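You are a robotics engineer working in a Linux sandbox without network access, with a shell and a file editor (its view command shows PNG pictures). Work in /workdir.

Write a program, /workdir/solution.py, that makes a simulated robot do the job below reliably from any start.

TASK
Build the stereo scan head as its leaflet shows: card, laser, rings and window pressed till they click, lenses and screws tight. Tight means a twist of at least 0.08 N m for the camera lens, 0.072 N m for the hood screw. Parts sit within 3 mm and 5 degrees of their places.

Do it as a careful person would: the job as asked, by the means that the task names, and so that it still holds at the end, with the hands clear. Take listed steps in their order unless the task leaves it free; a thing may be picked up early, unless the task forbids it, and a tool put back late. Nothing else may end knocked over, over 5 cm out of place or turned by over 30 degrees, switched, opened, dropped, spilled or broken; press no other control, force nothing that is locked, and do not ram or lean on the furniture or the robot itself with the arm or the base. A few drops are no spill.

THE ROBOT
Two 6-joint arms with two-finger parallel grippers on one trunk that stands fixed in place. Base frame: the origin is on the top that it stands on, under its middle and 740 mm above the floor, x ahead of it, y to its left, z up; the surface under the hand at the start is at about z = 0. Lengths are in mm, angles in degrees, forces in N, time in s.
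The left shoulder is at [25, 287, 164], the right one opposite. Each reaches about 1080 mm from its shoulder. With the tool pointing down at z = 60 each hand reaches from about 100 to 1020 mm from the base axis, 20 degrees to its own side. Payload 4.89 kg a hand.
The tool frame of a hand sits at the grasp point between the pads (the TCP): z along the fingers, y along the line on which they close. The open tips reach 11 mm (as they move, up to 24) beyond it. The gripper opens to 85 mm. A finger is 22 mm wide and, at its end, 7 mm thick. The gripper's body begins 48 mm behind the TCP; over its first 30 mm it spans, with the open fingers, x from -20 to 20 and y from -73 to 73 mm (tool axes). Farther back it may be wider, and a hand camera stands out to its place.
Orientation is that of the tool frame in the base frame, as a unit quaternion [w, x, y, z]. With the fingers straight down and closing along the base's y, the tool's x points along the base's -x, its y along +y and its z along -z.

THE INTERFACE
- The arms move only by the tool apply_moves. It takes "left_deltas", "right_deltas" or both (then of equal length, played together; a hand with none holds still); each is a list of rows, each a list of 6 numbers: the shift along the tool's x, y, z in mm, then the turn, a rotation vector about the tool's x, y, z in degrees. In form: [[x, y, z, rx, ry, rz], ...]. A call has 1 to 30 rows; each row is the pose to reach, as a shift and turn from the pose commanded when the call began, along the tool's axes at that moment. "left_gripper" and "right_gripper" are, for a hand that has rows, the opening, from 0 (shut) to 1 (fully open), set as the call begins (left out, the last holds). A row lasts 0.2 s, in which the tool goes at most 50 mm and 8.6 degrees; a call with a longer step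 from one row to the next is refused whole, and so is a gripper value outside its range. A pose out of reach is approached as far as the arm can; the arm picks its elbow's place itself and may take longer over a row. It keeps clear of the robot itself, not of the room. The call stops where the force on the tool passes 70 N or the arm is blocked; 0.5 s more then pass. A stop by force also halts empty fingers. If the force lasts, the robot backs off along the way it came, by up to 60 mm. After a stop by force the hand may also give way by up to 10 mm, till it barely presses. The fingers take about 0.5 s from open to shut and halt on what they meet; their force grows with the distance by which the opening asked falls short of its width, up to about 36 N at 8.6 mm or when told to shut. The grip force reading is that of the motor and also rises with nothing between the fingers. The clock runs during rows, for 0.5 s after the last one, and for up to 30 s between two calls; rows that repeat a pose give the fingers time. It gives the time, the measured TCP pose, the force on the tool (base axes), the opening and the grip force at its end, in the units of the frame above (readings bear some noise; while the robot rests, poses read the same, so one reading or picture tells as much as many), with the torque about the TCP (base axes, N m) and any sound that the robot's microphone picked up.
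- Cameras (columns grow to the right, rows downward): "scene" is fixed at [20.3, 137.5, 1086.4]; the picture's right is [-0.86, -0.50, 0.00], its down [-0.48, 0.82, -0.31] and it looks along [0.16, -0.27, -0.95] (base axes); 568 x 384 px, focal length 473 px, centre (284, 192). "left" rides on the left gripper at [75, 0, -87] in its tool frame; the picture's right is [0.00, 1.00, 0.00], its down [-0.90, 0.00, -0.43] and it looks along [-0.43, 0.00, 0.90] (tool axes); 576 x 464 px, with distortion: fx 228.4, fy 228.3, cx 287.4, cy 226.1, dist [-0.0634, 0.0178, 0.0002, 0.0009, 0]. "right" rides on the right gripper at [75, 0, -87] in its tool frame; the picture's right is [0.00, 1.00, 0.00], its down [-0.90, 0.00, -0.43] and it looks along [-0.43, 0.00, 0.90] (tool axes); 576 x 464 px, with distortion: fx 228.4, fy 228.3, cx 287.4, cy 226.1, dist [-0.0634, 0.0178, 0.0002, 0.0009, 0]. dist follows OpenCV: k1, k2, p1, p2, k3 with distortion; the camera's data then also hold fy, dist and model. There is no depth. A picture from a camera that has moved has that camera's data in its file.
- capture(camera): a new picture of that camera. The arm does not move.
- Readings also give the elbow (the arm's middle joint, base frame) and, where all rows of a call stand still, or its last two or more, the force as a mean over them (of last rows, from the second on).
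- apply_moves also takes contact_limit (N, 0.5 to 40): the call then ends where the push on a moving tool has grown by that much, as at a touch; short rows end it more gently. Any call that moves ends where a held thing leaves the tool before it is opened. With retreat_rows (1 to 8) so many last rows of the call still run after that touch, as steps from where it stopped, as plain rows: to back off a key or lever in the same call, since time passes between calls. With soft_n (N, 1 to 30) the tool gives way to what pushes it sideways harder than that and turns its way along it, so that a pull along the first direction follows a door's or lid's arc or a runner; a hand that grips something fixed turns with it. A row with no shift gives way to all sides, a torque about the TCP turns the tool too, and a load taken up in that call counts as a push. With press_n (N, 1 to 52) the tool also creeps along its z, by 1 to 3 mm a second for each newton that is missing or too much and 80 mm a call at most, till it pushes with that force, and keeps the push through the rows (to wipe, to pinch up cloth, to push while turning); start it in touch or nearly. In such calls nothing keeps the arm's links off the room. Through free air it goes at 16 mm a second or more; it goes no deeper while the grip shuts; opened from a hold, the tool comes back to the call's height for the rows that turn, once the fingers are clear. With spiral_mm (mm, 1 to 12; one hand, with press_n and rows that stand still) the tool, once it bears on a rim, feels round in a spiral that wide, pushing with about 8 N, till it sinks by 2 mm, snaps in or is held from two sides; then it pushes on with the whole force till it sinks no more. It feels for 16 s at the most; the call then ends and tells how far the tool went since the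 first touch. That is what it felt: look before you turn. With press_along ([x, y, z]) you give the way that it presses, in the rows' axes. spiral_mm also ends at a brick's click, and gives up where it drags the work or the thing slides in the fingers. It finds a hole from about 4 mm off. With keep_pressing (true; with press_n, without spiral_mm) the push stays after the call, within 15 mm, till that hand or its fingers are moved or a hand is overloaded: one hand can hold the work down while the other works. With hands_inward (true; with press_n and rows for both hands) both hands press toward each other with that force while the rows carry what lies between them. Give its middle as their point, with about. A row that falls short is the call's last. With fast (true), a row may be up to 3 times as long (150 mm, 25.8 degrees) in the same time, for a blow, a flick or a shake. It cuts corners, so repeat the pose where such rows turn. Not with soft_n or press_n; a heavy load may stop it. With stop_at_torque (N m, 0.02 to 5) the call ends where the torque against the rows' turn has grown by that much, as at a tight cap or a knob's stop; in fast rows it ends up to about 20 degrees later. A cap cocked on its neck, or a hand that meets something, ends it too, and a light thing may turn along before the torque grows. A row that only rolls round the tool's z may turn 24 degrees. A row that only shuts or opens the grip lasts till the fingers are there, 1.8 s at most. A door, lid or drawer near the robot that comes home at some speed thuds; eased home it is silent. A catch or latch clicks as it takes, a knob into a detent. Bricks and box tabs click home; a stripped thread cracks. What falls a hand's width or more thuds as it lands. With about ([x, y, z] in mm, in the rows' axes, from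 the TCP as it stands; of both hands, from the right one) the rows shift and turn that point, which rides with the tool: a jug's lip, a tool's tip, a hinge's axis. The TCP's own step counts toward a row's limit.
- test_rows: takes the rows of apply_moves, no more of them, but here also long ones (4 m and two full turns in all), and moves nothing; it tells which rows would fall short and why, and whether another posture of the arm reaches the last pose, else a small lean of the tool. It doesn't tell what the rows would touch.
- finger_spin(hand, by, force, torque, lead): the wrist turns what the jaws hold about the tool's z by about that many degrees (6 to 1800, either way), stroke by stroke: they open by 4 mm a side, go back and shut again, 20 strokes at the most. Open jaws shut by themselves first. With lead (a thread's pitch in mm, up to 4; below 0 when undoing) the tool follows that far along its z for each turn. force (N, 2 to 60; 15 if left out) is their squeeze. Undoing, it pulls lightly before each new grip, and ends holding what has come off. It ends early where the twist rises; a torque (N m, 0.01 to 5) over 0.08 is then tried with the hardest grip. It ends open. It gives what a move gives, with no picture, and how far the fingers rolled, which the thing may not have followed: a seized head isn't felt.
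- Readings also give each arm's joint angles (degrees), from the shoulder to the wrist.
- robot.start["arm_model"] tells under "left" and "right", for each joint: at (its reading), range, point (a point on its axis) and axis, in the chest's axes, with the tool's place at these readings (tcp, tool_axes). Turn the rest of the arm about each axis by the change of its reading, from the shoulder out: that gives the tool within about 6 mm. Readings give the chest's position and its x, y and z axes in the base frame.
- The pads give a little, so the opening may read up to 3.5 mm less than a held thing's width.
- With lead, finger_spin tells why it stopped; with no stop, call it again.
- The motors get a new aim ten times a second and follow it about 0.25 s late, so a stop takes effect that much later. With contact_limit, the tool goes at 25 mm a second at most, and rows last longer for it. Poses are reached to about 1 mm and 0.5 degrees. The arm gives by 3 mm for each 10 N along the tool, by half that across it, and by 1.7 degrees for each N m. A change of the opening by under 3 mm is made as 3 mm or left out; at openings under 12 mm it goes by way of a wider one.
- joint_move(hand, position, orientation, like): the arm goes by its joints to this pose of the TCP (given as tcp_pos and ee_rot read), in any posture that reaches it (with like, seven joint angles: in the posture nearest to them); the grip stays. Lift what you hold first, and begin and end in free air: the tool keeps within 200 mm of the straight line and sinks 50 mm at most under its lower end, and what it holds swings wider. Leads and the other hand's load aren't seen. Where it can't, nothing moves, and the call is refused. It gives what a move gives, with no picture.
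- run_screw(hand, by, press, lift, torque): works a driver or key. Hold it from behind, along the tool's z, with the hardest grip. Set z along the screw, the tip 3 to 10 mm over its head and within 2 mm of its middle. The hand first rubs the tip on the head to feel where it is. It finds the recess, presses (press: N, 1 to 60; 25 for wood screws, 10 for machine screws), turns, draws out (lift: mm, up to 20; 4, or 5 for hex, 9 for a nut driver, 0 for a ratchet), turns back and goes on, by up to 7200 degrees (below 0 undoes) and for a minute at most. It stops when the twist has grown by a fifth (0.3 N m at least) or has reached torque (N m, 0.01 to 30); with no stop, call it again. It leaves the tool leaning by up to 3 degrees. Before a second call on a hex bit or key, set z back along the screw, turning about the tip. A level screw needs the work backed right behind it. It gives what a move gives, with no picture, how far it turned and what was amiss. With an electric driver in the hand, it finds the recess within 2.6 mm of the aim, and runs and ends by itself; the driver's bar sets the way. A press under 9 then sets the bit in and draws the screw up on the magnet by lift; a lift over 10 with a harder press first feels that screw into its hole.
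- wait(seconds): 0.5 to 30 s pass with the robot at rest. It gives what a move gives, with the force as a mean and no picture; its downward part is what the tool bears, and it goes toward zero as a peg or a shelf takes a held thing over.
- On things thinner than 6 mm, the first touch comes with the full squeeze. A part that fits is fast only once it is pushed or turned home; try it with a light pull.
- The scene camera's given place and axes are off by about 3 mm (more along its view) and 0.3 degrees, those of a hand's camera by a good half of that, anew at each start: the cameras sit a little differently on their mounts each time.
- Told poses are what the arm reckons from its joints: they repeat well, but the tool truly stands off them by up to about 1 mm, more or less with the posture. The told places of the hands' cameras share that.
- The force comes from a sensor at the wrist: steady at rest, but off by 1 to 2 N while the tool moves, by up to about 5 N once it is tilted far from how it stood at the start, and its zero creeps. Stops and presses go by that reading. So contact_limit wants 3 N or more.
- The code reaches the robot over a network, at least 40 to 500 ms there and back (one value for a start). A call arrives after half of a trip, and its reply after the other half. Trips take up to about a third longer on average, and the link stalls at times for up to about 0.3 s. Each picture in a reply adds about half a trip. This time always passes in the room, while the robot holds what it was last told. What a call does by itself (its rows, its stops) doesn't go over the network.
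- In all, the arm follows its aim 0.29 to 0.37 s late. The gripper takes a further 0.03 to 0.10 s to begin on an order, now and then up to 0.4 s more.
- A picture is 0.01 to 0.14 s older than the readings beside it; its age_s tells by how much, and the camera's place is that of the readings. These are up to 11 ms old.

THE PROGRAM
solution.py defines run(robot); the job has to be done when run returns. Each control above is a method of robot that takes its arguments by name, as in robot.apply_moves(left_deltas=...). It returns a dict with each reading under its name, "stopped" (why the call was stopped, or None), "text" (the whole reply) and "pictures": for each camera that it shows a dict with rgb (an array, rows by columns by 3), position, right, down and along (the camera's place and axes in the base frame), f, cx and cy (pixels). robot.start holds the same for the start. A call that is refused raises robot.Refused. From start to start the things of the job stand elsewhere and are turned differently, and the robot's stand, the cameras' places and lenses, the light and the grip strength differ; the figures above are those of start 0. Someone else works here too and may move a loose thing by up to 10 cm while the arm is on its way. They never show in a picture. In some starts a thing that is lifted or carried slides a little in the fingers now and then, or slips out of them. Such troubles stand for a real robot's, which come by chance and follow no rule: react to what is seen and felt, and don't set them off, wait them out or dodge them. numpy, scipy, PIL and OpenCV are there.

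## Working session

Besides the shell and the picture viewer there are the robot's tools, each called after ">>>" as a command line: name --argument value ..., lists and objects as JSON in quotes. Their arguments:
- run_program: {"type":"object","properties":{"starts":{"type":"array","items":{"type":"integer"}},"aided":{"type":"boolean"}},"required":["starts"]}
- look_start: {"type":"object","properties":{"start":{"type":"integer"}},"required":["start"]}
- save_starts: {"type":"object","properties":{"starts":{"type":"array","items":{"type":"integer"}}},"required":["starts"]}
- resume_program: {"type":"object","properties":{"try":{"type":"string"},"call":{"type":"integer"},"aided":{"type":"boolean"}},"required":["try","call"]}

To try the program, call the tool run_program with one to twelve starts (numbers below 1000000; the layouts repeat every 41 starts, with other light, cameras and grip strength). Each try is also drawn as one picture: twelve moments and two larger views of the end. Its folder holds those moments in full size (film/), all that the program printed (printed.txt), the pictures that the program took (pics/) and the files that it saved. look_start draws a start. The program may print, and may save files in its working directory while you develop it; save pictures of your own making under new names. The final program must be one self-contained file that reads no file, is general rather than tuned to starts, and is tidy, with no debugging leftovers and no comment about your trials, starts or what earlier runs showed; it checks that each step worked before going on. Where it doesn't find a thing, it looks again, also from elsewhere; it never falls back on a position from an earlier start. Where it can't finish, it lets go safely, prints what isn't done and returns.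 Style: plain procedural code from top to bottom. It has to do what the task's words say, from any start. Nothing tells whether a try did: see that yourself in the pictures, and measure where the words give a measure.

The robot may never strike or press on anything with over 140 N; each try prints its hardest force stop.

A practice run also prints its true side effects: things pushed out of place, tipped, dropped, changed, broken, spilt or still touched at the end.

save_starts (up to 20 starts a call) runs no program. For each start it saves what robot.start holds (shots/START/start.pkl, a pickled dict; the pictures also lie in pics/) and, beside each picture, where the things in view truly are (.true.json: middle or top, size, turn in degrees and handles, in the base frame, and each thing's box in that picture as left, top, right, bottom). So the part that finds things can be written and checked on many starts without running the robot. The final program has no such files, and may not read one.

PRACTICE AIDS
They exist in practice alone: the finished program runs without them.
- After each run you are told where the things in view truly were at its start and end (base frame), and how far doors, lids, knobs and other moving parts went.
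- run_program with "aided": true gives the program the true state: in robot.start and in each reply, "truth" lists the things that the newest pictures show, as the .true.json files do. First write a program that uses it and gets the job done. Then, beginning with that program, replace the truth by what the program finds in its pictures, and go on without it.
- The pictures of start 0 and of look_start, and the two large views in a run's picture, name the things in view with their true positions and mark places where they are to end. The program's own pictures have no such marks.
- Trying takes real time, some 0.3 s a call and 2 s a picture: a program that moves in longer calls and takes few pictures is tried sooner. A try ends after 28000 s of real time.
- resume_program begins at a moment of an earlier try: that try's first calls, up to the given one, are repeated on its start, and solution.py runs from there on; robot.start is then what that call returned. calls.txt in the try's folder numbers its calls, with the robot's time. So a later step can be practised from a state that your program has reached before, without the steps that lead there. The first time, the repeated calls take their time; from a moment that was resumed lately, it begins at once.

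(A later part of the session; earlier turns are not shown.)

```bash
cd /workdir; cat src/j_fitting.py src/k_job.py
```

```text
# ---------------------------------------------------------------- fitting a part

# How far above its seat a part enters the head, and how far above it stops if it lands on the rim of its hole.
ENTRIES = {"card": (8, 8), "sink": (8, 8), "laser": (8, 8), "module": (8, 8), "hood": (42, 8), "screw": (22, 22),
           "lens": (18, 12), "ring": (30, 6), "window": (6, 6)}
CLICKING = ("card", "laser", "ring", "window")
TWIST = {"screw": {"torque": 0.08, "force": 60}, "lens": {"torque": 0.12}}     # with a reserve over what is asked
SCREW_PITCH = 0.7
# Where (x, y in the tool's axes) a hand that holds the hood may stand to see the head past it; the best first.
PAST_HOOD = [(along, aside) for along in (0, -50, 50, -100, 100, -150) for aside in (115, -115, 80, -80)] + [(0, 0)]


def clicked(since):
    return any(word in line for line in heard[since:] for word in ("snap", "click"))


def press(robot, hand, force):
    """Push along the tool with this force, then ease off again. Returns how far down that took the tool."""
    before = tool(hand)[2, 3]
    play(robot, hand, [aim[hand]] * (10 if force > 12 else 5), press_n=force)
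    aim[hand] = tool(hand)
    sunk = before - tool(hand)[2, 3]
    play(robot, hand, [aim[hand]] * (6 if force > 12 else 3), press_n=1.5)
    aim[hand] = tool(hand)
    return sunk


def line_up(robot, hand, goals, rise, asides=((0, 0),)):
    """Bring the hand over the first of the poses that goals() gives, and look at the head.

    Returns that pose as the picture has corrected it, or None if there is none.
    """
    goal = None
    for _ in range(4):
        poses = goals()
        near = [pose for pose in poses if goal is not None and np.abs(untwist(inverse(goal) @ pose)).max() < 6]
        if near or not poses:
            return near[0] if near else None
        goal = poses[0]
        hovers = [shift(z=rise) @ goal @ shift(*aside) for aside in asides]
        travel(robot, hand, max(hovers, key=lambda hover: min(room(hand, [hover], opening(hand), held[hand]), 12)))
        see_head(robot, snap(robot, hand))
    raise Trouble("the head does not keep still")


def next_spot(tries, rim, slant):
    """Where the hole most likely is (along and across the pads), after these tries: spot, landing, height."""
    spots = np.mgrid[-5:5.1:0.2, -3:3.1:0.2].reshape(2, -1).T
    odds = (1 + ((spots / (2.0 + 1.5 * slant, 1.5)) ** 2).sum(1)) ** -4.0
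    for spot, landing, short in tries:
        aimed_at, hit = (np.exp(-(np.linalg.norm(spots - point, axis=1) / 0.6) ** 3) for point in (spot, landing))
        odds *= (1 - 0.3 * aimed_at) * (1 + 9 * hit if short < rim - 2.5 else 1 - 0.9 * hit)
    return spots[odds.argmax()]


def feel_way_in(robot, hand, goal, kind):
    """Lower the part; where it lands on a rim, lift it and try beside that spot. Tells whether it went in."""
    rim, tries = ENTRIES[kind][1] - 0.5, []
    lag = (tool(hand)[:3, 3] - aim[hand][:3, 3]) * (1, 1, 0)
    level = np.array([np.cross(UP, goal[:3, 1]), goal[:3, 1]]) * (1, 1, 0)
    for count in range(20):
        spot = next_spot(tries, rim, abs(goal[2, 0]))
        target = shift(*spot @ level - lag) @ goal @ turn(z=(0, 0.4, -0.4)[count % 3] * (count > 5))
        raised = shift(z=(ENTRIES[kind][1] + 2) * (count > 0)) @ aim[hand]
        beside = shift(z=raised[2, 3] - target[2, 3]) @ target
        play(robot, hand, [*straight(aim[hand], raised, 30), beside, beside,
                           *straight(beside, shift(z=-3) @ target, 11)], contact_limit=3.5)
        lag += 0.4 * (tool(hand)[:3, 3] - target[:3, 3] - lag) * (1, 1, 0)
        landing, short = level @ (tool(hand) - goal)[:3, 3], tool(hand)[2, 3] - goal[2, 3]
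        note("touch", short)
        rim = max(rim, short)
        if short > 1.5 and kind not in TWIST:
            short -= press(robot, hand, 10)
        note("probe", spot, landing, short)
        if short < {"screw": 16.5, "lens": 11}.get(kind, rim - 2):
            return True
        tries.append((spot, landing, short))
    return False


def insert(robot, hand, goal):
    """Take the part down into its seat, and press it home if it has to click."""
    thing, since = held[hand], len(heard)
    kind = thing["kind"]
    depth, rim = ENTRIES[kind]
    above = shift(z=depth + 16) @ goal
    if np.linalg.norm(tool(hand)[:3, 3] - above[:3, 3]) > 40:
        travel(robot, hand, shift(z=14) @ above)
    glide(robot, hand, above, 80, contact_limit=6)
    glide(robot, hand, shift(z=rim + 3) @ goal, 15, contact_limit=4)
    entered = feel_way_in(robot, hand, goal, kind)
    for force in (24, 32) if entered and kind in CLICKING else ():
        if not clicked(since):
            press(robot, hand, force)
            note("pressed", force, clicked(since), tool(hand)[2, 3] - goal[2, 3])
    if not clicked(since) and (kind in CLICKING or not entered):
        glide(robot, hand, shift(z=depth + 30) @ aim[hand], 30)
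        thing["misfit"] = True
        raise Trouble(f"the {kind} does not go in")


def feel_top(robot, hand, pose, top, width=0.0):
    """Set the finger tips down under pose. Returns by how much what they touch is higher than top."""
    level = pose @ shift(z=-tip_reach(width))
    level = shift(z=top - lowest_tip(level, width)) @ level
    if aim[hand][2, 3] < level[2, 3] + 8:
        glide(robot, hand, shift(z=level[2, 3] + 12 - aim[hand][2, 3]) @ aim[hand], 40)
    glide(robot, hand, shift(z=16) @ level, 80)
    set_grip(robot, hand, width)
    glide(robot, hand, shift(z=-7) @ level, 9, contact_limit=3)
    note("top", tool(hand)[2, 3] - level[2, 3])
    return tool(hand)[2, 3] - level[2, 3]


def fit_part(robot, hand, seat):
    """Set the part in this hand into its seat and check that it sits there; a threaded one is only started."""
    thing = held[hand]
    kind = thing["kind"]
    goal = line_up(robot, hand, lambda: [pose for _, pose in fitting_poses(hand, kind, seat, thing["grasp"])],
                   ENTRIES[kind][0] + (38 if seat[2, 3] < DECK and kind != "hood" else 28),
                   PAST_HOOD if kind == "hood" else ((0, 0),))
    if goal is None:
        return
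    insert(robot, hand, goal)
    release(robot, hand, 7)
    glide(robot, hand, shift(z=8) @ aim[hand], 40)
    excess = 0.0
    if kind not in (*TWIST, "ring"):
        top = carry(head_pose() @ seat, (-8, 0, HOOD_TOP) if kind == "hood" else (0, 0, height_of(kind)))
        excess = feel_top(robot, hand, frame(top, goal[:3, :3]), top[2])
    if excess > 1.5:
        excess -= press(robot, hand, 20)
    glide(robot, hand, shift(z=STAND_OFF) @ aim[hand])
    note("fitted", kind, excess)
    thing["pose"] = shift(z=max(excess, 0)) @ head_pose() @ seat
    if abs(excess) > 2.5 + 4 * abs(goal[2, 0]):
        thing["misfit"] = True
        raise Trouble(f"the {kind} does not sit as it should")
    if kind in TWIST:
        thing.update(state="started", hand=hand, rounds=0)
    else:
        add_to_head(thing, seat)
        see_head(robot, snap(robot, hand))


# ---------------------------------------------------------------- screwing a part in with the fingers

def roll(robot, hand, pose, angle, pause=1, **options):
    """After a pause of so many rows, roll the tool about its z to this angle from pose."""
    start = untwist(inverse(pose) @ aim[hand])[5]
    angles = [start] * pause + list(np.linspace(start, angle, int(abs(angle - start) / 23.5) + 2)[1:])
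    play(robot, hand, [pose @ turn(z=angle) for angle in angles], **options)


def stroke(robot, hand, pose, kind, start, by):
    """From this roll angle, turn the part on by so many degrees. Tells whether that met the twist asked."""
    roll(robot, hand, pose, start)
    stop = take_in(robot.finger_spin(hand=hand, by=float(by), lead=0.01, **TWIST[kind]))["stopped"] or ""
    aim[hand] = pose @ turn(z=untwist(inverse(pose) @ tool(hand))[5])
    if np.linalg.norm(tool(hand)[:3, 3] - pose[:3, 3]) > 0.9:
        play(robot, hand, [aim[hand]])
    note("spin", stop, untwist(inverse(pose) @ tool(hand))) if stop else 0
    return "rose to the torque" in stop or any(float(twist) > 0.088 for twist in re.findall(r"([\d.]+) N m", stop))


def turn_screw(robot, hand, over, half, thing):
    """Spin a screw home with quick strokes, in which the pads slip at last, and try its twist.

    Returns whether it held the twist, and how far its head still stands off the hood.
    """
    top, roof = carry(thing["pose"], (0, 0, height_of("screw")))[2], head_pose()[2, 3] + ROOF
    excess, tight = feel_top(robot, hand, over, top), False
    if not -2.8 < excess < 7.5:
        return False, excess
    level = feel_top(robot, hand, over, roof, 16)
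    pose = frame((*over[:2, 3], tool(hand)[2, 3] + 0.5), over[:3, :3])
    for _ in range(int((max(excess - level + 0.2, 0) / SCREW_PITCH * 360 + 480) / (2 * half))):
        roll(robot, hand, pose, -half, 2, **{hand + "_gripper": 0.2})
        roll(robot, hand, pose, half, 2, **{hand + "_gripper": 0.0})
        if opening(hand) < 5:
            raise Trouble("the fingers have slid off the screw")
    set_grip(robot, hand, 16)
    for _ in range(5):
        tight = tight or stroke(robot, hand, pose, "screw", -half, 2 * half)
    excess = feel_top(robot, hand, over, top) - level
    if excess < -2.8:
        raise Trouble("the screw is no longer under the fingers")
    return tight, excess


def turn_lens(robot, hand, over, half, thing):
    """Turn a lens in till two strokes in a row meet the twist. Returns whether they did, and how high it stands."""
    glide(robot, hand, shift(z=22) @ over, 80)
    glide(robot, hand, over, 25, contact_limit=4)
    pose, firm = aim[hand] if tool(hand)[2, 3] > over[2, 3] + 3 else over, 0
    for _ in range(int(1500 / (2 * half)) + 3):
        firm = firm + 1 if stroke(robot, hand, pose, "lens", *((-20, 40) if firm else (-half, 2 * half))) else 0
        if firm == 2 or "hold nothing" in now["text"]:
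            break
    return firm == 2, feel_top(robot, hand, over, carry(thing["pose"], (0, 0, height_of("lens")))[2])


def tighten(robot, thing, seat):
    """Screw a started part in, and check that it is tight and has gone right down."""
    kind = thing["kind"]
    hand = max(HANDS, key=lambda hand: min(turning_room(hand, kind, seat)[0], 30) + 8 * (hand == thing["hand"]))
    if turning_room(hand, kind, seat)[0] < 10:
        raise Trouble(f"there is no room to turn the {kind}")
    set_grip(robot, hand, GRIPS[kind][1] + 9)
    over = line_up(robot, hand, lambda: [turning_room(hand, kind, seat)[1]], STAND_OFF)
    thing.update(pose=head_pose() @ seat, rounds=thing["rounds"] + 1)
    turn_in = turn_screw if kind == "screw" else turn_lens
    try:
        tight, excess = turn_in(robot, hand, over, turning_room(hand, kind, seat)[0], thing)
    finally:
        glide(robot, hand, shift(z=STAND_OFF) @ aim[hand])
    note("tightened", kind, tight, excess)
    if excess < -2.8:
        thing.update(state="loose", astray=True)
    elif excess > 2.2 and thing["rounds"] > 1:
        thing.update(state="loose", misfit=True, pose=shift(z=excess) @ thing["pose"])
    seated = -2.8 <= excess < (0.5 if kind == "screw" else 1.8)
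    if not seated or not tight and thing["rounds"] < 3:
        raise Trouble(f"the {kind} is not tight")
    if not tight:
        print(f"the {kind} is turned as tight as the fingers can, but its twist could not be read")
    add_to_head(thing, seat)
    see_head(robot, snap(robot, hand))


# ---------------------------------------------------------------- the job

# The leaflet's steps after the chassis: each part and its seat, in the chassis's frame.
STEPS = [("card", shift(0, SLOT_Y, LEDGE)), ("sink", shift(*SINK_AT, LEDGE)), ("laser", shift(*LASER_AT, LEDGE)),
         *[("module", shift(side * CAMERA_X, 0, LEDGE)) for side in (1, -1)], ("hood", shift(z=LEDGE)),
         *[("screw", shift(side * SCREW_X, 0, ROOF - 22)) for side in (1, -1)],
         *[("lens", shift(side * CAMERA_X, 0, 37.5)) for side in (1, -1)],
         *[("ring", shift(side * CAMERA_X, 0, ROOF)) for side in (1, -1)], ("window", shift(*LASER_AT, ROOF))]


def within_reach(pose):
    """Whether each step could be done by some hand, were the chassis at this pose."""
    kept = things[:]
    things[:] = [thing for thing in standing() if thing["kind"] != "chassis"]
    things.append({"kind": "chassis", "state": "fitted", "rank": 0, "pose": pose})
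    for rank, (kind, seat) in enumerate(STEPS, 1):
        things[:] = [thing for thing in things if thing["kind"] != kind or thing["state"] != "loose"]
        able = any(can_fit(hand, kind, seat) for hand in HANDS)
        able = able and (kind not in TWIST or max(turning_room(hand, kind, seat)[0] for hand in HANDS) >= 25)
        things.append({"kind": kind, "state": "fitted", "rank": rank, "pose": pose @ seat})
        if not able:
            break
    things[:] = kept
    return able


def set_up_chassis(robot):
    """Do the next thing that leaves the chassis standing where the head can be built on it."""
    hand = next((hand for hand in HANDS if held[hand] is not None), None)
    if hand is not None:
        held[hand]["moved"] = True
        put_aside(robot, hand, within_reach)
    elif not loose("chassis"):
        take_stock(robot)
    else:
        chassis = loose("chassis")[0]
        doubtful = chassis.get("astray") or chassis.get("glimpsed")
        if doubtful or not look_closely(chassis, look_round(robot, chassis["pose"][:3, 3], 1)[0]):
            seek(robot, chassis)
        elif off_rest(chassis).max() < 1 and (chassis.get("moved") or within_reach(chassis["pose"])
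                                              or not ways_to_take(chassis)):
            add_to_head(chassis, shift())
        else:
            fetch(robot, chassis)


def advance(robot, kind, seat):
    """Do the next thing that brings a part of this kind into its seat."""
    hand = next((hand for hand in HANDS if held[hand] is not None), None)
    thing = held.get(hand) or next((thing for thing in things if thing["state"] == "started"), None)
    if thing is None and not loose(kind):
        bench["upset"].add(kind)
        take_stock(robot)
    elif thing is None:
        merits = [max([way["merit"] for way in ways_to_take(thing, seat)], default=-99)
                  + 199 * any(map(thing.get, ("misfit", "astray", "glimpsed"))) for thing in loose(kind)]
        fetch(robot, loose(kind)[int(np.argmax(merits))], seat)
    elif hand is None:
        tighten(robot, thing, seat)
    elif not thing.get("misfit") and fitting_poses(hand, kind, seat, thing["grasp"]):
        fit_part(robot, hand, seat)
    elif not thing.get("misfit") and (poses := meeting(hand, seat)):
        hand_over(robot, hand, *poses)
    else:
        if not thing.get("misfit"):
            bench["misses"].append((hand, thing["grasp"]))
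        put_aside(robot, hand, lambda pose: any(
            way["ready"] for way in ways_to_take(dict(thing, pose=pose, state="loose"), seat)))


def do_step(robot, kind, seat):
    """Work at one step till it is done, recovering from what goes wrong on the way. Tells whether it is."""
    done, troubles, bench["misses"] = len(fitted()), 0, []
    for _ in range(36):
        try:
            if troubles >= 3 and not any(held.values()):
                troubles = 0
                take_stock(robot)
            elif kind == "chassis":
                set_up_chassis(robot)
            else:
                advance(robot, kind, seat)
        except (Trouble, robot.Refused) as trouble:
            troubles += 1
            print(f"{trouble}; trying again")
            note("TROUBLE", trouble)
        if len(fitted()) > done:
            return True
    return False


def start_up(robot):
    """Raise both hands, and count the far side of the bench as taken till it has been seen."""
    take_in(robot.start)
    bench["fixtures"] = [(np.eye(4), [block(400, 2000, 0, 265, x=720)])]
    for hand in HANDS:
        aim[hand] = tool(hand)
        glide(robot, hand, shift(z=max(345 - aim[hand][2, 3], 1)) @ aim[hand])


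def clear_hands(robot):
    """Put down whatever is still held and take both hands out of the way."""
    for hand in HANDS:
        try:
            if held[hand] is not None:
                put_aside(robot, hand)
            park(robot, hand)
        except (Trouble, robot.Refused) as trouble:
            print(trouble)


def run(robot):
    start_up(robot)
    steps = [("chassis", shift()), *STEPS]
    while steps and do_step(robot, *steps[0]):
        print(f"{steps.pop(0)[0]}: done")
    clear_hands(robot)
    print("not done: " + ", ".join(kind for kind, _ in steps) if steps else "The scan head is built.")
```

```bash
cd /workdir; cat src/d_motion.py; cat dev/sv.py
```

```text
# ---------------------------------------------------------------- what the program knows

now = {}                                    # the latest readings
heard = []                                  # the sounds so far
aim = {}                                    # the pose last commanded for each tool
held = {hand: None for hand in HANDS}       # the thing in each hand
things = []                                 # kind, pose and state: loose, held, started (on its thread) or fitted
bench = {"fixtures": [], "points": None, "clutter": None, "mirages": [], "misses": [], "upset": set()}
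chance = np.random.default_rng(0)


def take_in(reply):
    now.update(reply)
    heard.extend(line for line in reply["text"].splitlines() if line.startswith("heard"))
    return reply


def standing(*but):
    """The things that are on the bench or in the head, but for these."""
    return [thing for thing in things if thing["state"] != "held" and not any(thing is other for other in but)]


def loose(kind):
    return [thing for thing in things if thing["kind"] == kind and thing["state"] == "loose"]


def forget(thing):
    things[:] = [other for other in things if other is not thing]
    for hand in HANDS:
        if held[hand] is thing:
            held[hand] = None


def tool(hand):
    w, x, y, z = now[hand + "_ee_rot"]
    return frame(now[hand + "_tcp_pos"], Rotation.from_quat([x, y, z, w]).as_matrix())


def joints(hand):
    return np.delete(np.array(now[hand + "_joint angles"], float), 2)


def opening(hand):
    return float(now[hand + "_width"])


def pose_of(thing):
    for hand in HANDS:
        if held[hand] is thing:
            return tool(hand) @ thing["grasp"]
    return thing["pose"]


# ---------------------------------------------------------------- the arms
# The left arm is the mirror image of the right one, so the formulas are those of the right.

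MIRROR = {"left": np.diag([1.0, -1.0, 1.0, 1.0]), "right": np.eye(4)}
SHOULDER = np.array([60.0, -420.0, 164.0])
UPPER_ARM, FOREARM, SIDESTEP, WRIST, HAND = 425.0, 392.0, 134.0, 100.0, 242.0
JOINT_LOW = np.array([-166, -90, 8, -60, 14, -170])
JOINT_HIGH = np.array([166, 108, 157.5, 268, 166, 170])
PARKS = np.array([[-30, -15, 85, 70, 90, 0], [-160, -10, 20, 10, 90, 0], [-90, -10, 20, 10, 90, 0]], float)
TALLEST_PART = 48.0
TRUNK = [drum(100, 0, 56), block(180, 56, 56, 112, x=-18), block(322, 60, 112, 1500, x=-139)]
WALLS = [block(200, 4000, 0, 2000, x=790), block(4000, 200, 0, 2000, y=850)]    # the bench stands in a corner
PLINTHS = [drum(192, 0, 200, x=60, y=side * 420) for side in (1, -1)]


def solve_arm(hand, pose):
    """Joint angles that put the tool at pose (elbow up), or None."""
    pose = MIRROR[hand] @ pose @ MIRROR[hand]
    across, along = pose[:3, 0], pose[:3, 2]
    wrist = pose[:3, 3] - HAND * along - SHOULDER
    radius = np.hypot(wrist[0], wrist[1])
    if radius < SIDESTEP + 20:
        return None
    pan = np.arctan2(wrist[1], wrist[0]) - np.arcsin(SIDESTEP / radius)
    out, side = np.array([np.cos(pan), np.sin(pan), 0]), np.array([-np.sin(pan), np.cos(pan), 0])
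    pitch = np.arctan2(-along @ out, -along[2])
    link = np.cos(pitch) * out - np.sin(pitch) * UP
    ahead, high = (wrist - WRIST * link) @ out, (wrist - WRIST * link)[2]
    bend = (ahead ** 2 + high ** 2 - UPPER_ARM ** 2 - FOREARM ** 2) / (2 * UPPER_ARM * FOREARM)
    if abs(bend) > 1:
        return None
    elbow = np.arccos(bend)
    lift = np.arctan2(ahead, high) - np.arctan2(FOREARM * np.sin(elbow), UPPER_ARM + FOREARM * bend)
    roll = np.arctan2(across @ np.cross(link, along), -across @ link)
    angles = np.degrees([pan, lift, elbow, lift + elbow - pitch, np.arccos(np.clip(along @ side, -1, 1)), roll])
    return angles if (angles > JOINT_LOW).all() and (angles < JOINT_HIGH).all() else None


def place_arm(hand, postures):
    """For each row of joint angles: the tool's pose, and the arm's links as balls."""
    pan, lift, elbow, nod, swing, roll = np.radians(np.atleast_2d(postures)).T[..., None]
    out = np.hstack([np.cos(pan), np.sin(pan), 0 * pan])
    side = np.cross(UP, out)
    upper = UPPER_ARM * (np.sin(lift) * out + np.cos(lift) * UP)
    lower = FOREARM * (np.sin(lift + elbow) * out + np.cos(lift + elbow) * UP)
    pitch = lift + elbow - nod
    link = np.cos(pitch) * out - np.sin(pitch) * UP
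    along = np.cos(swing) * side - np.sin(swing) * (np.sin(pitch) * out + np.cos(pitch) * UP)
    across = np.sin(roll) * np.cross(link, along) - np.cos(roll) * link
    first = SHOULDER + upper + lower
    last = first + SIDESTEP * side + WRIST * link
    poses = np.tile(np.eye(4), (len(out), 1, 1))
    poses[:, :3] = np.stack([across, np.cross(along, across), along, last + HAND * along], -1)
    balls = [(SHOULDER + 0 * out - down * UP, 72) for down in (0, 60, 120)]
    balls += [(SHOULDER + step * side, 64) for step in (70, 115, 152)]
    balls += [(SHOULDER + 138 * side + share * upper, 54) for share in np.linspace(0.14, 0.86, 7)]
    balls += [(SHOULDER + step * side + upper, 66) for step in (10, 75, 145)]
    balls += [(SHOULDER + 7 * side + upper + share * lower, 48) for share in np.linspace(0.15, 0.88, 7)]
    balls += [(first + step * side, 46) for step in (-12, 35, 85)]
    balls += [(last + step * link, 46) for step in (-115, -70, -35)]
    balls += [(last + step * along, 44) for step in (-20, 20, 60)]
    centres = np.stack([centre for centre, _ in balls], 1) @ MIRROR[hand][:3, :3]
    return MIRROR[hand] @ poses @ MIRROR[hand], centres, np.array([radius for _, radius in balls], float)


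def arm_balls(hand, postures, width, load=None):
    """Centres and radii of the links, the hand and its load, and the number of link balls."""
    poses, centres, radii = place_arm(hand, postures)
    local = gripper_balls(width)
    if load is not None:
        extra = balls_of(MODELS[load["kind"]])
        local = np.vstack([local, np.c_[carry(load["grasp"], extra[:, :3]), extra[:, 3]]])
    riding = np.einsum("nij,kj->nki", poses[:, :3, :3], local[:, :3]) + poses[:, None, :3, 3]
    return np.concatenate([centres, riding], 1), np.r_[radii, local[:, 3]], len(radii)


def gaps(centres, radii, others, other_radii):
    """Least distance between two sets of balls, for each posture."""
    square = ((centres ** 2).sum(-1)[..., None] + (others ** 2).sum(-1)[..., None, :]
              - 2 * centres @ np.swapaxes(others, -1, -2))
    return (np.sqrt(np.maximum(square, 0)) - radii[:, None] - other_radii).min((-1, -2))


def clearance(hand, postures, width=None, load="held", skip=(), partner="present"):
    """Free space (mm) round the arm in each posture, less the margin that its links need."""
    load = held[hand] if isinstance(load, str) else load
    centres, radii, links = arm_balls(hand, postures, opening(hand) if width is None else width, load)
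    padded = radii + np.where(np.arange(len(radii)) < links, 6, np.clip(radii - 8, 0, 4))
    free = [(centres[:, 3:, 2] - padded[3:] + 25 * (radii[3:] < 8)).min(1),
            gaps(centres[:, links - 3:], radii[links - 3:], centres[:, :16], radii[:16]) - 29,
            gaps(centres[:, links:], radii[links:], centres[:, 16:links - 6], radii[16:links - 6]) - 8]
    if partner is not None:
        other = OTHER[hand]
        posture = joints(other) if isinstance(partner, str) else partner
        theirs, their_radii, _ = arm_balls(other, posture, opening(other), held[other])
        free.append(gaps(centres, padded, theirs[0], their_radii) - 12)
    obstacles = [(thing["pose"], MODELS[thing["kind"]]["solids"], 0) for thing in standing(*skip)]
    free += [(distance_to(plinth, centres[:, links - 6:]) - radii[links - 6:]).min(1) for plinth in PLINTHS]
    obstacles += [(np.eye(4), TRUNK + WALLS, 4), *[(pose, solids, 4) for pose, solids in bench["fixtures"]]]
    for pose, solids, margin in obstacles:
        local = carry(inverse(pose), centres[:, 3:])
        free += [(distance_to(solid, local) - padded[3:]).min(1) - margin for solid in solids]
    if bench["clutter"] is not None:
        free.append((clutter_distance(centres[:, 3:]) - padded[3:]).min(1))
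    return np.min(free, axis=0)


def room(hand, poses, width, load=None, skip=()):
    """The least clearance of the hand in these poses, the other arm aside; -inf out of reach."""
    postures = [solve_arm(hand, pose) for pose in poses]
    if any(posture is None for posture in postures):
        return -np.inf
    return clearance(hand, np.array(postures), width, load, skip, None).min()


def between(start, end, step=3.0):
    return np.linspace(start, end, int(np.abs(end - start).max() / step) + 2)


def margins(hand, postures):
    """For each posture: the free space round the arm, and how high it stays over the tallest part."""
    centres, radii, _ = arm_balls(hand, postures, opening(hand), held[hand])
    return np.c_[clearance(hand, postures), (centres[:, 3:, 2] - radii[3:]).min(1) - TALLEST_PART]


def plan(hand, goal):
    """Postures from the present one to goal that keep clear of everything, or None."""
    start = joints(hand)
    ends = np.minimum(margins(hand, np.array([start, goal])), 14) - 1.5

    def passable(a, b):
        path = between(a, b, 1.5)
        need = np.minimum(*[free + 0.7 * np.abs(path - end).max(1)[:, None] for free, end in zip(ends, (start, goal))])
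        return all((margins(hand, path[i::4]) >= np.minimum(need[i::4], 14)).all()
                   for i in (2, 0, 1, 3) if len(path) > i)

    if passable(start, goal):
        return [start, goal]
    trees = [[[start]], [[goal]]]
    poses = place_arm(hand, np.array([start, goal]))[0]
    raised = [solve_arm(hand, shift(z=rise) @ pose) for rise in (50, 110, 200) for pose in poses]
    raised += [np.r_[end[0], PARKS[1, 1:5], end[5]] for end in (start, goal)]
    for attempt in range(260):
        if attempt < len(raised):
            via = raised[attempt]
        else:
            via = start + chance.uniform() * (goal - start)
            via += chance.normal(size=6) * (25, 18, 25, 20, 12, 50) * chance.uniform(0.3, 1.5)
            via = np.clip(via - (0, 8, 8, 16, 0, 0), JOINT_LOW, JOINT_HIGH)
        if via is None or margins(hand, via).min() < 14:
            continue
        reached = []
        for tree in trees:
            nearest = sorted(tree, key=lambda branch: np.abs(branch[-1] - via).sum())[:3]
            branch = next((branch for branch in nearest if passable(branch[-1], via)), None)
            if branch is not None:
                tree.append(branch + [via])
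                reached.append(tree[-1])
        if len(reached) == 2:
            route = reached[0] + reached[1][-2::-1]
            for i in range(len(route) - 2, 0, -1):
                if passable(route[i - 1], route[i + 1]):
                    del route[i]
            return route
    return None


# ---------------------------------------------------------------- moving

PLAY = np.array([0.45, 0.45, 0.45, 0.25, 0.25, 0.25])   # how far a tool may rest from its aim


def play(robot, hand, poses, **options):
    """Run the tool through these poses, one row each. Returns the last reply."""
    while poses:
        rows = [untwist(inverse(aim[hand]) @ pose) for pose in poses[:30]]
        wide = [i for i, row in enumerate(rows) if np.linalg.norm(row[3:]) > 150]
        rows = rows[:wide[0]] if wide else rows
        reply = take_in(robot.apply_moves(**{hand + "_deltas": np.round(rows, 3).tolist()}, **options))
        aim[hand], poses = poses[len(rows) - 1], poses[len(rows):]
        error = untwist(inverse(aim[hand]) @ tool(hand))
        aim[hand] = tool(hand) if reply["stopped"] else aim[hand] @ twist(error - np.clip(error, -PLAY, PLAY))
        check_load(robot, hand, reply["stopped"] or "")
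        if reply["stopped"] or np.linalg.norm(error[:3]) > 15:
            break
    return reply


def check_load(robot, hand, stop):
    """Notice when the thing has slipped out of the fingers, or nearly."""
    thing = held[hand]
    if thing is not None and "left the tool" in stop:
        take_in(robot.wait(seconds=1.5))
    if thing is not None and opening(hand) < max(0.6 * thing["width"] - 1, 1.0):
        thing.update(pose=settled(thing["kind"], pose_of(thing)), state="loose", astray=True)
        held[hand] = None
        bench["upset"].add(thing["kind"])
        raise Trouble(f"the {thing['kind']} slipped out of the {hand} hand")
    if thing is not None and "left the tool" in stop:
        thing["misfit"] = True
        raise Trouble(f"the {thing['kind']} slid in the {hand} hand")


def straight(start, end, speed):
    """Poses along the straight line from start to end, at speed (mm/s) or a little less."""
    change = untwist(inverse(start) @ end)
    count = int(max(np.linalg.norm(change[:3]) / (0.2 * speed), np.linalg.norm(change[3:]) / 8)) + 1
    return [start @ twist(change * (i + 1) / count) for i in range(count)]


def glide(robot, hand, goal, speed=120, **options):
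    return play(robot, hand, straight(aim[hand], goal, speed), **options)


def arrived(hand, goal):
    error = untwist(inverse(goal) @ tool(hand))
    return np.linalg.norm(error[:3]) < 8 and np.linalg.norm(error[3:]) < 2


def follow(robot, hand, dense):
    """Go along a dense run of postures, easing in and out."""
    poses = place_arm(hand, dense)[0]
    turned = Rotation.from_matrix(np.swapaxes(poses[:-1, :3, :3], 1, 2) @ poses[1:, :3, :3]).magnitude()
    stride = 40 if held[hand] is None else 26
    effort = np.maximum.reduce([np.linalg.norm(np.diff(poses[:, :3, 3], axis=0), axis=1) / stride,
                                np.degrees(turned) / 7.2, np.abs(np.diff(dense, axis=0)).max(1) / 10])
    done = np.r_[0, np.cumsum(effort)]
    pace = np.ones(int(np.ceil(done[-1])) + 2)
    pace[[0, -1]] = 0.4
    marks = np.cumsum(pace)[:-1] / pace.sum() * done[-1]
    stops = np.array([np.interp(marks, done, column) for column in dense.T]).T
    play(robot, hand, [*place_arm(hand, stops)[0], poses[-1]])


def go_to(robot, hand, posture):
    """Take the arm to a posture by a free way; if it is held up, it backs off. Tells whether it got there."""
    route = plan(hand, posture)
    if route is None:
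        return False
    path = np.vstack([between(a, b, 0.5) for a, b in zip(route, route[1:])])
    follow(robot, hand, path)
    if arrived(hand, place_arm(hand, posture)[0][0]):
        return True
    aim[hand], reached = tool(hand), np.abs(path - joints(hand)).max(1).argmin()
    follow(robot, hand, np.vstack([between(joints(hand), path[reached], 0.5), path[reached::-1][:60]]))
    return False


def travel(robot, hand, goal):
    """Take the tool to the pose goal; the other arm steps aside if it must."""
    posture = solve_arm(hand, goal)
    if posture is None:
        raise Trouble(f"the {hand} hand cannot reach a pose")
    for attempt in range(3):
        if attempt == 2:
            park(robot, hand)
        give_way(robot, OTHER[hand], posture, attempt > 0)
        if go_to(robot, hand, posture):
            return
    raise Trouble(f"the {hand} hand finds no free way")


def park(robot, hand, posture=PARKS[0]):
    return np.abs(joints(hand) - posture).max() < 3 or go_to(robot, hand, posture)


def room_left(hand, posture, postures):
    """How far this arm, in posture, stays from the other one in its postures."""
    mine, radii, _ = arm_balls(hand, posture, 85)
    theirs, their_radii, _ = arm_balls(OTHER[hand], np.array(postures), 85)
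    return gaps(theirs, their_radii, mine[0], radii).min()


def give_way(robot, hand, posture, surely):
    """Park this arm, if it can be done, where it leaves the other one room on its way to posture."""
    way = between(joints(OTHER[hand]), posture, 8)
    options = [PARKS[1], PARKS[0]] if surely else [joints(hand), *PARKS]
    for option in sorted(options, key=lambda option: -min(room_left(hand, option, way), 50)):
        if park(robot, hand, option):
            return


def set_grip(robot, hand, width):
    """Open or shut the fingers to width (mm) and wait till they are there."""
    return play(robot, hand, [aim[hand]], **{hand + "_gripper": float(np.clip(width / 85, 0, 1))})


def snap(robot, hand):
    """A new picture from this hand's camera, with what it holds and where the arms are."""
    shot = develop(robot.capture(camera=hand)["pictures"][hand], hand, tool(hand), opening(hand))
    shot["load"] = [(pose_of(held[hand]), MODELS[held[hand]["kind"]]["solids"])] if held[hand] else []
    shot["arms"] = [arm_balls(side, joints(side), opening(side))[:2] for side in HANDS]
    return shot
"""score real and best false sightings in first surveys: sv.py RUNS kinds"""
exec(open('/workdir/dev/hv.py').read().split("if __name__")[0])
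if os.environ.get('X'): exec(os.environ['X'])
import collections
R=collections.defaultdict(list); F=collections.defaultdict(list); kinds=sys.argv[2].split(',')
for d in sorted(sum([glob.glob(f'/workdir/runs/{r}_*') for r in sys.argv[1].split(',')],[]))[int(os.environ.get('H',0))::2]:
    fs=sorted(glob.glob(d+'/sh/*.pkl')); A=[pickle.load(open(f,'rb')) for f in fs[:37]]
    i=next(i for i,s in enumerate(A) if s['by'] not in('survey','calibrate')); restore(A[i]); shots=[s for s in A[:i] if s['by']=='survey' and s['tool'][2,2]<-0.95]
    known=things[:]
    for k in kinds:
        things[:]=[t for t in known if EASIEST_FIRST.index(t['kind'])<EASIEST_FIRST.index(k)]
        found=sightings(k,shots,BENCH,MODELS[k]['rests'][:1],standing()); real=[core_of(t).mean(0) for t in known if t['kind']==k]
        for p in real: R[k].append(max([f['score'] for f in found if np.linalg.norm(core_of(f).mean(0)-p)<12],default=0))
        F[k].append(max([f['score'] for f in found if all(np.linalg.norm(core_of(f).mean(0)-p)>25 for p in real) and not covered(core_of(f),standing())],default=0))
for k in kinds: print(k,'real',np.sort(R[k])[:7],np.median(R[k]).round(2),'false',np.sort(F[k])[::-1][:8])
```

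```bash
cd /workdir; cat src/h_grips.py; cat dev/off.py | head -80
```

```text
# ---------------------------------------------------------------- choosing grips

# How a part is held for fitting: the height of the finger tips on it, its width between them, how far that
# lies off its middle, and the step between the headings of the hand that suit it.
GRIPS = {"chassis": (7, 50, 0, 180), "card": (17, 5.6, -2, 180), "sink": (16, 25, 0, 90), "laser": (20, 20, 0, 15),
         "module": (14, 28.6, 0, 90), "hood": (18, 58, 0, 180), "screw": (21, 9, 0, 15), "lens": (27, 27, 0, 15),
         "ring": (1.5, 52, 0, 15), "window": (3, 26, 0, 15)}
# How a lying part is held across its axis: where along it, its width there, and the tips' height over the bench.
SIDE_GRIPS = {"laser": (4, 20, 4), "lens": (10, 24.8, 5), "screw": (5, 4, 0), "sink": (8, 25, 4),
              "module": (8, 28.6, 4), "window": (7, 26, 4), "ring": (6, 52, 17)}
# How the card is held when it lies flat: where (x, z), the fingers' line (from its x), the width and the awkwardness.
CARD_GRIPS = {"chips down": [*[(x, 18.7, 90, 37.4, 4 * (x == 0)) for x in (28, -28, 0)],
                             *[(0, z, 0, 79.5, 2) for z in (10, 27)]],
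              "chips up": [(0, 11, 0, 25.8, 0), (0, 23.5, 90, 22, 8)]}
STANDING = ("sink", "module", "hood", "ring", "window")     # the parts that usually stand upright on the bench
STAND_OFF = 50.0


def height_of(kind):
    return max(solid["middle"][2] + solid["half"][2] for solid in MODELS[kind]["solids"])


def top_grip(kind, yaw, along=0.0):
    """The tool's pose, in the part's frame, that holds it for fitting."""
    tip, width, offset, _ = GRIPS[kind]
    return shift(along, offset, tip + tip_reach(width)) @ turn(z=yaw) @ turn(y=180)


def pinch(point, yaw, width, lean, bite):
    """A leaning tool pose whose lowest finger corners are bite below the point that they pinch."""
    slope, side = np.tan(np.radians(abs(lean))) + 1e-6, np.sign(lean)
    offset = (min(bite / slope, 22 * np.hypot(1, slope) - bite * slope) - bite * slope) / 2
    corner = fingers_down(point - bite * UP, yaw) @ shift(x=-side * offset) @ turn(y=lean)
    return corner @ shift(side * 11, 0, -tip_reach(width))


def holds_on(kind, pose):
    """Where the fingers can pinch a thing that lies on the bench: point, heading, width, bite and awkwardness."""
    tip, width, offset, step = GRIPS[kind]
    length = height_of(kind)
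    turns = [heading(pose[:3, 0]) + yaw for yaw in range(0, 360, step)]
    if pose[2, 2] > 0.9:
        bite = min(8.0, (length - tip) / 2)
        return [(carry(pose, (along, offset, tip + bite)), yaw, width, bite, abs(along) / 10)
                for along in ((0, -35, 35) if kind in ("hood", "chassis") else (0,)) for yaw in turns]
    if kind == "hood":
        rise, width = (9, width) if pose[2, 2] < -0.9 else (22, HOOD_TOP)
        return [(carry(pose, (along, 0, HOOD_TOP / 2)) + rise * UP, yaw, width, 8.0, abs(along) / 10)
                for along in (0, -35, 35) for yaw in turns]
    if kind == "card":
        face, depth, bite = ("chips down", 0.0, 3.8) if pose[2, 1] > 0 else ("chips up", -3.8, 2.0)
        return [(carry(pose, (x, depth, z)), yaw + line + 90, width, bite, awkward)
                for x, z, line, width, awkward in CARD_GRIPS[face] for yaw in turns]
    along, width, tip = SIDE_GRIPS[kind]
    if pose[2, 2] < -0.9:
        return [(carry(pose, (0, 0, min(length / 2, 10))), yaw, width, 4.0, 0) for yaw in turns]
    point, middle, yaw = carry(pose, (0, 0, along)), carry(pose, (0, 0, length / 2)), heading(pose[:3, 2])
    return [hold for flip in (0, 180) for hold in ((point, yaw + flip, width, point[2] - tip, flip / 60),
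                                                   (middle, yaw + flip + 90, length, middle[2] - min(tip, 2), 16))]


def bench_grips(thing):
    """The ways to take hold of a thing as it lies: the tool's pose, the width, and how awkward that is."""
    level = settled(thing["kind"], thing["pose"])
    holds, tilt = holds_on(thing["kind"], level), thing["pose"] @ inverse(level)
    slanting = itertools.product((-20, 20, -40, 40), holds[::3 if len(holds) > 12 else 1])
    best = 40 * (level[2, 2] < -0.9)     # the hands cannot meet head on, so what is upside down is taken aslant
    grips = [(pinch(point, yaw, width, lean, bite), width,
              awkward + (abs(lean) != best) * 3 + abs(abs(lean) - best) / 6)
             for lean, (point, yaw, width, bite, awkward) in [*[(0, hold) for hold in holds], *slanting]]
    if thing["kind"] == "screw" and abs(level[2, 2]) < 0.9:
        head, yaw = carry(level, (0, 0, 24)), heading(level[:3, 2])
        grips[:0] = [(pinch(head, yaw + flip, 9, lean, head[2]), 9, 0) for flip, lean in ((0, 45), (180, -45))]
    return [(tilt @ pose, width, awkward + 8 * abs((tilt @ pose)[2, 1])) for pose, width, awkward in grips
            if lowest_tip(tilt @ pose, width) > -1.5]


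def lowest_tip(pose, width):
    """The height of the lowest corner of the finger tips."""
    return (pose @ shift(z=tip_reach(width)))[2, 3] - abs(pose[2, 0]) * 11 - abs(pose[2, 1]) * (width / 2 + 7)


def comfort(hand, pose):
    """From 0 at a joint's limit to 1 where all joints are well inside their ranges."""
    posture = solve_arm(hand, pose)
    return ramp(np.minimum(posture - JOINT_LOW, JOINT_HIGH - posture).min(), 0, 20)


def overview(pose):
    """From -1 to 1: how much of the head the camera of a tool in this pose has before it."""
    return np.clip((head_pose()[:2, 3] - pose[:2, 3]) @ pose[:2, 0] / 60, -1, 1)


def fitting_poses(hand, kind, seat, grasp):
    """Merits and tool poses, the best first, in which the hand can set a part, held like this, into its seat."""
    options = []
    if grasp[2, 2] > (-0.7 if kind == "screw" else -0.9):
        return options
    lowest = 14 if kind == "screw" else 1.5     # a screw drops the rest of the way
    for yaw in range(0, 360, MODELS[kind].get("period", 360) or 15):
        pose = head_pose() @ seat @ turn(z=yaw) @ inverse(grasp)
        free = room(hand, [shift(z=rise) @ pose for rise in (lowest, 25, STAND_OFF + 30)], GRIPS[kind][1] + 6)
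        if free > 0.3:
            options.append((min(free, 8) + 3 * comfort(hand, shift(z=lowest) @ pose) + 2 * overview(pose), pose))
    return sorted(options, key=lambda option: -option[0])


def turning_room(hand, kind, seat):
    """How far the hand can roll either way round a threaded part in its seat, and its pose midway."""
    rolls, free = np.arange(-160, 161, 5), True
    started = [thing for thing in things if thing["state"] == "started"]
    for rise in (STAND_OFF + 30, 25, 1.5):
        postures = [solve_arm(hand, shift(z=rise) @ head_pose() @ seat @ top_grip(kind, yaw)) for yaw in (0, 180)]
        postures = np.array([np.r_[posture[:5], roll] for posture in postures if posture is not None for roll in rolls])
        if not len(postures):
            return 0, None
        free &= clearance(hand, postures[:len(rolls)], GRIPS[kind][1] + 11, None, started, None) > 0.3
    halves = np.minimum(5 * ndimage.distance_transform_edt(np.r_[0, free, 0])[1:-1] - 5, 35 if kind == "screw" else 90)
    poses = shift(z=-rise) @ place_arm(hand, postures[:len(rolls)])[0]
    return max(zip(halves, poses), key=lambda option: option[0] + 3 * overview(option[1]))


def can_fit(hand, kind, seat):
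    return any(fitting_poses(hand, kind, seat, inverse(top_grip(kind, yaw))) for yaw in (0, 90, 180, 270)
               if yaw % GRIPS[kind][3] == 0 and yaw < max(MODELS[kind].get("period", 360), 1))


def grasp_of(thing, pose):
    """The thing's pose in the frame of a tool that takes it at pose; a round thing counts as squarely held."""
    grasp = inverse(pose) @ thing["pose"]
    if MODELS[thing["kind"]].get("period") == 0 and grasp[2, 2] < -0.9:
        grasp = grasp @ turn(z=heading(grasp[1, :3]) - 90)
    return grasp


def misses_with(hand, grasp):
    """How often this hand has failed with about this grasp, either way round."""
    changes = [tried @ inverse(grasp) for side, tried in bench["misses"] if side == hand]
    return sum(np.abs(np.diag(change)).min() > 0.98 and np.linalg.norm(change[:3, 3]) < 10 for change in changes)


def ways_to_take(thing, seat=None):
    """The free grips on a thing, the best first. Those that lead to its seat sooner count for more."""
    kind, ways, fits = thing["kind"], [], {}
    tilt, rise = off_rest(thing)
    able = {hand: seat is not None and tilt < 5 and can_fit(hand, kind, seat) for hand in HANDS}
    for hand, (pose, width, awkward) in itertools.product(HANDS, bench_grips(thing)):
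        if solve_arm(hand, pose) is None or awkward > 5 and any(way["direct"] for way in ways):
            continue
        grasp = grasp_of(thing, pose)
        path = [pose @ shift(z=-back) for back in (3.5 * (rise > 1), 12, 25, STAND_OFF)]
        for margin in (16, 8):
            free = room(hand, path, min(width + margin, 85), skip=[thing])
            if free > 1.5:
                break
        if free <= 1.5:
            continue
        if rise > 1:
            free = min(free, room(hand, path[:1], width, skip=[thing]))
        merit = min(free, 8) + margin / 2 - awkward + 3 * comfort(hand, pose) - 14 * misses_with(hand, grasp)
        merit -= np.abs(solve_arm(hand, pose) - joints(hand)).max() / 90
        key = (hand, *np.round(grasp[:3].ravel(), 1) + 0.0)
        if able[hand] and (grasp[2, 2] < -0.99 or awkward == 0) and key not in fits:
            fits[key] = fitting_poses(hand, kind, seat, grasp)
        passable = (able[OTHER[hand]] or able[hand] and kind in STANDING) and thing["pose"][2, 2] < 0.9 and awkward < 4
        merit += 30 + fits[key][0][0] if fits.get(key) else 15 * passable
        ways.append({"merit": merit, "hand": hand, "pose": pose, "width": width, "opening": min(width + margin, 85),
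                     "direct": bool(fits.get(key)), "ready": bool(fits.get(key)) or passable})
    return sorted(ways, key=lambda way: -way["merit"])


def rough_ways(thing):
    """Slanting, off-centre grips that get a thing out of a tight spot, the best first."""
    dice, level, ways = np.random.default_rng(0), settled(thing["kind"], thing["pose"]), []
    holds, tilt = holds_on(thing["kind"], level), thing["pose"] @ inverse(level)
    swivel = 0 if thing["kind"] in ("chassis", "hood", "card") else 35
    for hand in HANDS * 400:
        point, yaw, width, bite, _ = holds[dice.integers(len(holds))]
        skew, lean, aside = dice.uniform(-1, 1, 3) * (swivel, 45, 8)
        pose = tilt @ pinch(carry(shift(*point) @ turn(z=yaw + skew), (aside, 0, 0)), yaw + skew, width, lean, bite)
        wide = min(width / np.cos(np.radians(skew)) + 22 * np.tan(np.radians(abs(skew))) + 8, 85)
        if lowest_tip(pose, width) > -3 and room(hand, [pose @ shift(z=-STAND_OFF)], wide) > 3:
            free = room(hand, [pose @ shift(z=-back) for back in (0, 12, 25)], wide, skip=[thing])
            swung = tilt @ shift(*point) @ turn(z=skew) @ shift(*-point) @ level
            merit = 2 * min(free, 5) - abs(skew) / 12 - abs(lean) / 15 - abs(aside) / 3
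            merit -= 14 * misses_with(hand, grasp_of(thing, pose))
            if free > -4:
                ways.append({"merit": merit, "hand": hand, "pose": pose, "width": width, "opening": wide,
                             "swung": swung})
    return sorted(ways, key=lambda way: -way["merit"])


def free_spots(near):
    """Points on the middle of the bench, those with most room round them and nearest to a point first."""
    spots = np.mgrid[160:501:20, -400:141:20, 0:1].reshape(3, -1).T.astype(float)
    free = np.minimum(clutter_distance(spots + 8 * UP), distance_from(screens_of(standing()), spots + 8 * UP))
    merit = np.minimum(free, 60) - np.linalg.norm(spots[:, :2] - near[:2], axis=1) / 12
    return spots[np.argsort(-merit)]


def meeting(giver, seat):
    """Poses in which the giver shows its load and the other hand takes it for fitting, or None."""
    thing, taker = held[giver], OTHER[giver]
    kind, side, best = thing["kind"], 1 if taker == "left" else -1, (-np.inf, None)
    width, mine = GRIPS[kind][1] + 14, gripper_balls(thing["width"] + 12)
    grips = []
    for yaw, along in itertools.product(range(0, 360, max(GRIPS[kind][3], 90)), (-48, 48) if kind == "hood" else (0,)):
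        yaw += heading(thing["grasp"][1, :3]) * (GRIPS[kind][3] < 90)
        grip = shift(z=7 * (kind == "card")) @ top_grip(kind, yaw, along)
        theirs = gripper_balls(width)
        apart = gaps(carry(thing["grasp"] @ grip, theirs[:, :3]), theirs[:, 3], mine[:, :3], mine[:, 3])
        crossed = abs((thing["grasp"] @ grip)[1, 1]) < 0.5      # crossed fingers would skew a screw
        if apart > 1.5 and (kind == "hood" or crossed != (kind == "screw")):
            if kind in STANDING or fitting_poses(taker, kind, seat, inverse(grip)):
                grips.append(grip)
    for spot, height in itertools.product(free_spots(MIDDLE + (0, 80, 0))[:40:8], (100, 140, 190)):
        for swing, rise, spin, grip in itertools.product((0, -30, 30, -60, 60), (45, 20, 0), range(0, 360, 45), grips):
            part = shift(*spot + height * UP) @ turn(z=side * 90 + swing) @ turn(y=90 - rise) @ turn(z=spin)
            shown, taking = part @ inverse(thing["grasp"]), part @ grip
            shown_back, taking_back = shown @ shift(z=-STAND_OFF), taking @ shift(z=-STAND_OFF)
            postures = [*map(solve_arm, (giver, taker) * 2, (shown, taking, shown_back, taking_back))]
            if any(posture is None for posture in postures):
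                continue
            merit = 10 * min(comfort(giver, shown), comfort(taker, taking)) - 6 * max(shown[2, 2], taking[2, 2])
            merit -= (np.abs(postures[0] - joints(giver)).max() + abs(postures[1][5])) / 90
            merit += 4 * side * (shown[1, 2] - taking[1, 2])        # each wrist stays on its own side
            if merit > best[0] and room(giver, [shown, shown_back], thing["width"] + 12, thing) > 18:
                arms = [arm_balls(hand, posture, 40) for hand, posture in zip((giver, taker), postures)]
                apart = min(gaps(one[0][:, :one[2]], one[1][:one[2]], two[0][0], two[1])[0]
                            for one, two in (arms, arms[::-1]))
                if apart > 30 and room(taker, [taking, taking_back], width) > 18:
                    best = (merit, (shown, grip))
        if best[1]:
            break
    return best[1]
"""offline: load a saved state"""
exec(open('/workdir/dev/lib.py').read())
def note(*a): print('  >',*[np.round(x,2) if isinstance(x,(float,np.floating,np.ndarray)) else x for x in a])
def put(h,T,w=40):
    q=solve_arm(h,T) if T.ndim==2 else T; T=place_arm(h,q)[0][0]
    x,y,z,ww=Rotation.from_matrix(T[:3,:3]).as_quat(); now.update({h+'_tcp_pos':T[:3,3],h+'_ee_rot':[ww,x,y,z],h+'_joint angles':np.insert(q,2,0),h+'_width':w}); aim[h]=T
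def state(run,tag):
    d=pickle.load(open(sorted(glob.glob(f'/workdir/runs/{run}*'),key=len)[0]+f'/state_{tag}.pkl','rb')); things[:]=d['things']; mount.update(d['mount']); bench.update(d['bench'])
    for h in HANDS: held[h]=None if d['held'][h] is None else things[d['held'][h]]; put(h,d['aim'][h] if solve_arm(h,d['aim'][h]) is not None else PARKS[0])
    if fitted(): add_to_head(fitted()[-1],fitted()[-1]['seat'])
def why(hand,pose,width,skip=()):
    q=solve_arm(hand,pose)
    if q is None: return 'no ik'
    c,r,l=arm_balls(hand,q,width); pad=r+np.where(np.arange(len(r))<l,6,np.clip(r-8,0,4)); out={}
    for t in standing(*skip): out[t['kind']]=min(out.get(t['kind'],999),min((distance_to(s,carry(inverse(t['pose']),c[0,3:]))-pad[3:]).min() for s in MODELS[t['kind']]['solids']))
    d=clutter_distance(c[0,3:])-pad[3:]; out['clutter@'+str(c[0,3+d.argmin()].round())]=d.min(); out['total']=room(hand,[pose],width,skip=skip)
    return q.round(),[(k,round(v,1)) for k,v in sorted(out.items(),key=lambda kv:kv[1])[:3]]
```

```bash
cd /workdir; sed -i 's/; cl=clutter_distance(core_of(f)\*(1,1,0)+78\*UP).min()/; cl=np.float64(0)/' dev/sv2.py
(H=0 python3 dev/sv2.py 039,042 screw > /tmp/o0 2>&1 &  H=1 python3 dev/sv2.py 039,042 screw > /tmp/o1 2>&1; wait); cat /tmp/o0 /tmp/o1; python3 -c "
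import cv2,numpy as np
a=[cv2.imread('/workdir/v/f%d.png'%i) for i in (0,1)]; a=[x for x in a if x is not None]; h=max(x.shape[0] for x in a)
cv2.imwrite('/workdir/v/a.png',np.hstack([cv2.copyMakeBorder(x,0,h-x.shape[0],0,5,0) for x in a]))"
```

```text
039_start44 [0.88 0.86] false 0.62 0.77 0.5 [  -6. -396.    4.] clut 0.0
039_start52 [0.86 0.79] false 0.59 0.68 0.51 [551. 348.   4.] clut 0.0
039_start55 [0.9  0.74] false 0.63 0.73 0.55 [551. 347.   4.] clut 0.0
039_start57 [0.88 0.84] false 0.7 0.68 0.72 [  -9. -402.    4.] clut 0.0
039_start59 [0.88 0.86] false 0.65 0.76 0.56 [  -8. -402.    4.] clut 0.0
042_start101 [0.86 0.86] false 0.69 0.64 0.75 [ -10. -399.    4.] clut 0.0
Traceback (most recent call last):
  File "/workdir/dev/sv2.py", line 21, in <module>
    row=np.hstack(row); cv2.putText(row,os.path.basename(d)+' %.2f'%f['score'],(2,14),0,0.5,(255,0,0),1); crops.append(row)
ValueError: need at least one array to concatenate
039_start49 [0.83 0.8 ] false 0.71 0.71 0.72 [551. 346.   4.] clut 0.0
039_start53 [0.84 0.81] false 0.63 0.87 0.46 [ -11. -399.    4.] clut 0.0
039_start56 [0.84 0.82] false 0.67 0.69 0.65 [  -8. -403.    4.] clut 0.0
039_start58 [0.85 0.77] false 0.69 0.93 0.52 [ -11. -401.    4.] clut 0.0
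039_start60 [0.85 0.82] false 0.63 0.77 0.51 [552. 346.   4.] clut 0.0
042_start41 [0.86 0.82] false 0.64 0.97 0.42 [ -11. -399.    4.] clut 0.0
Traceback (most recent call last):
  File "/workdir/dev/sv2.py", line 21, in <module>
    row=np.hstack(row); cv2.putText(row,os.path.basename(d)+' %.2f'%f['score'],(2,14),0,0.5,(255,0,0),1); crops.append(row)
ValueError: need at least one array to concatenate[ WARN:0@0.006] global loadsave.cpp:275 findDecoder imread_('/workdir/v/f0.png'): can't open/read file: check file path/integrity
[ WARN:0@0.007] global loadsave.cpp:275 findDecoder imread_('/workdir/v/f1.png'): can't open/read file: check file path/integrity
Traceback (most recent call last):
  File "<string>", line 3, in <module>
    a=[cv2.imread('/workdir/v/f%d.png'%i) for i in (0,1)]; a=[x for x in a if x is not None]; h=max(x.shape[0] for x in a)
                                                                                                ~~~^^^^^^^^^^^^^^^^^^^^^^^
ValueError: max() iterable argument is empty
```

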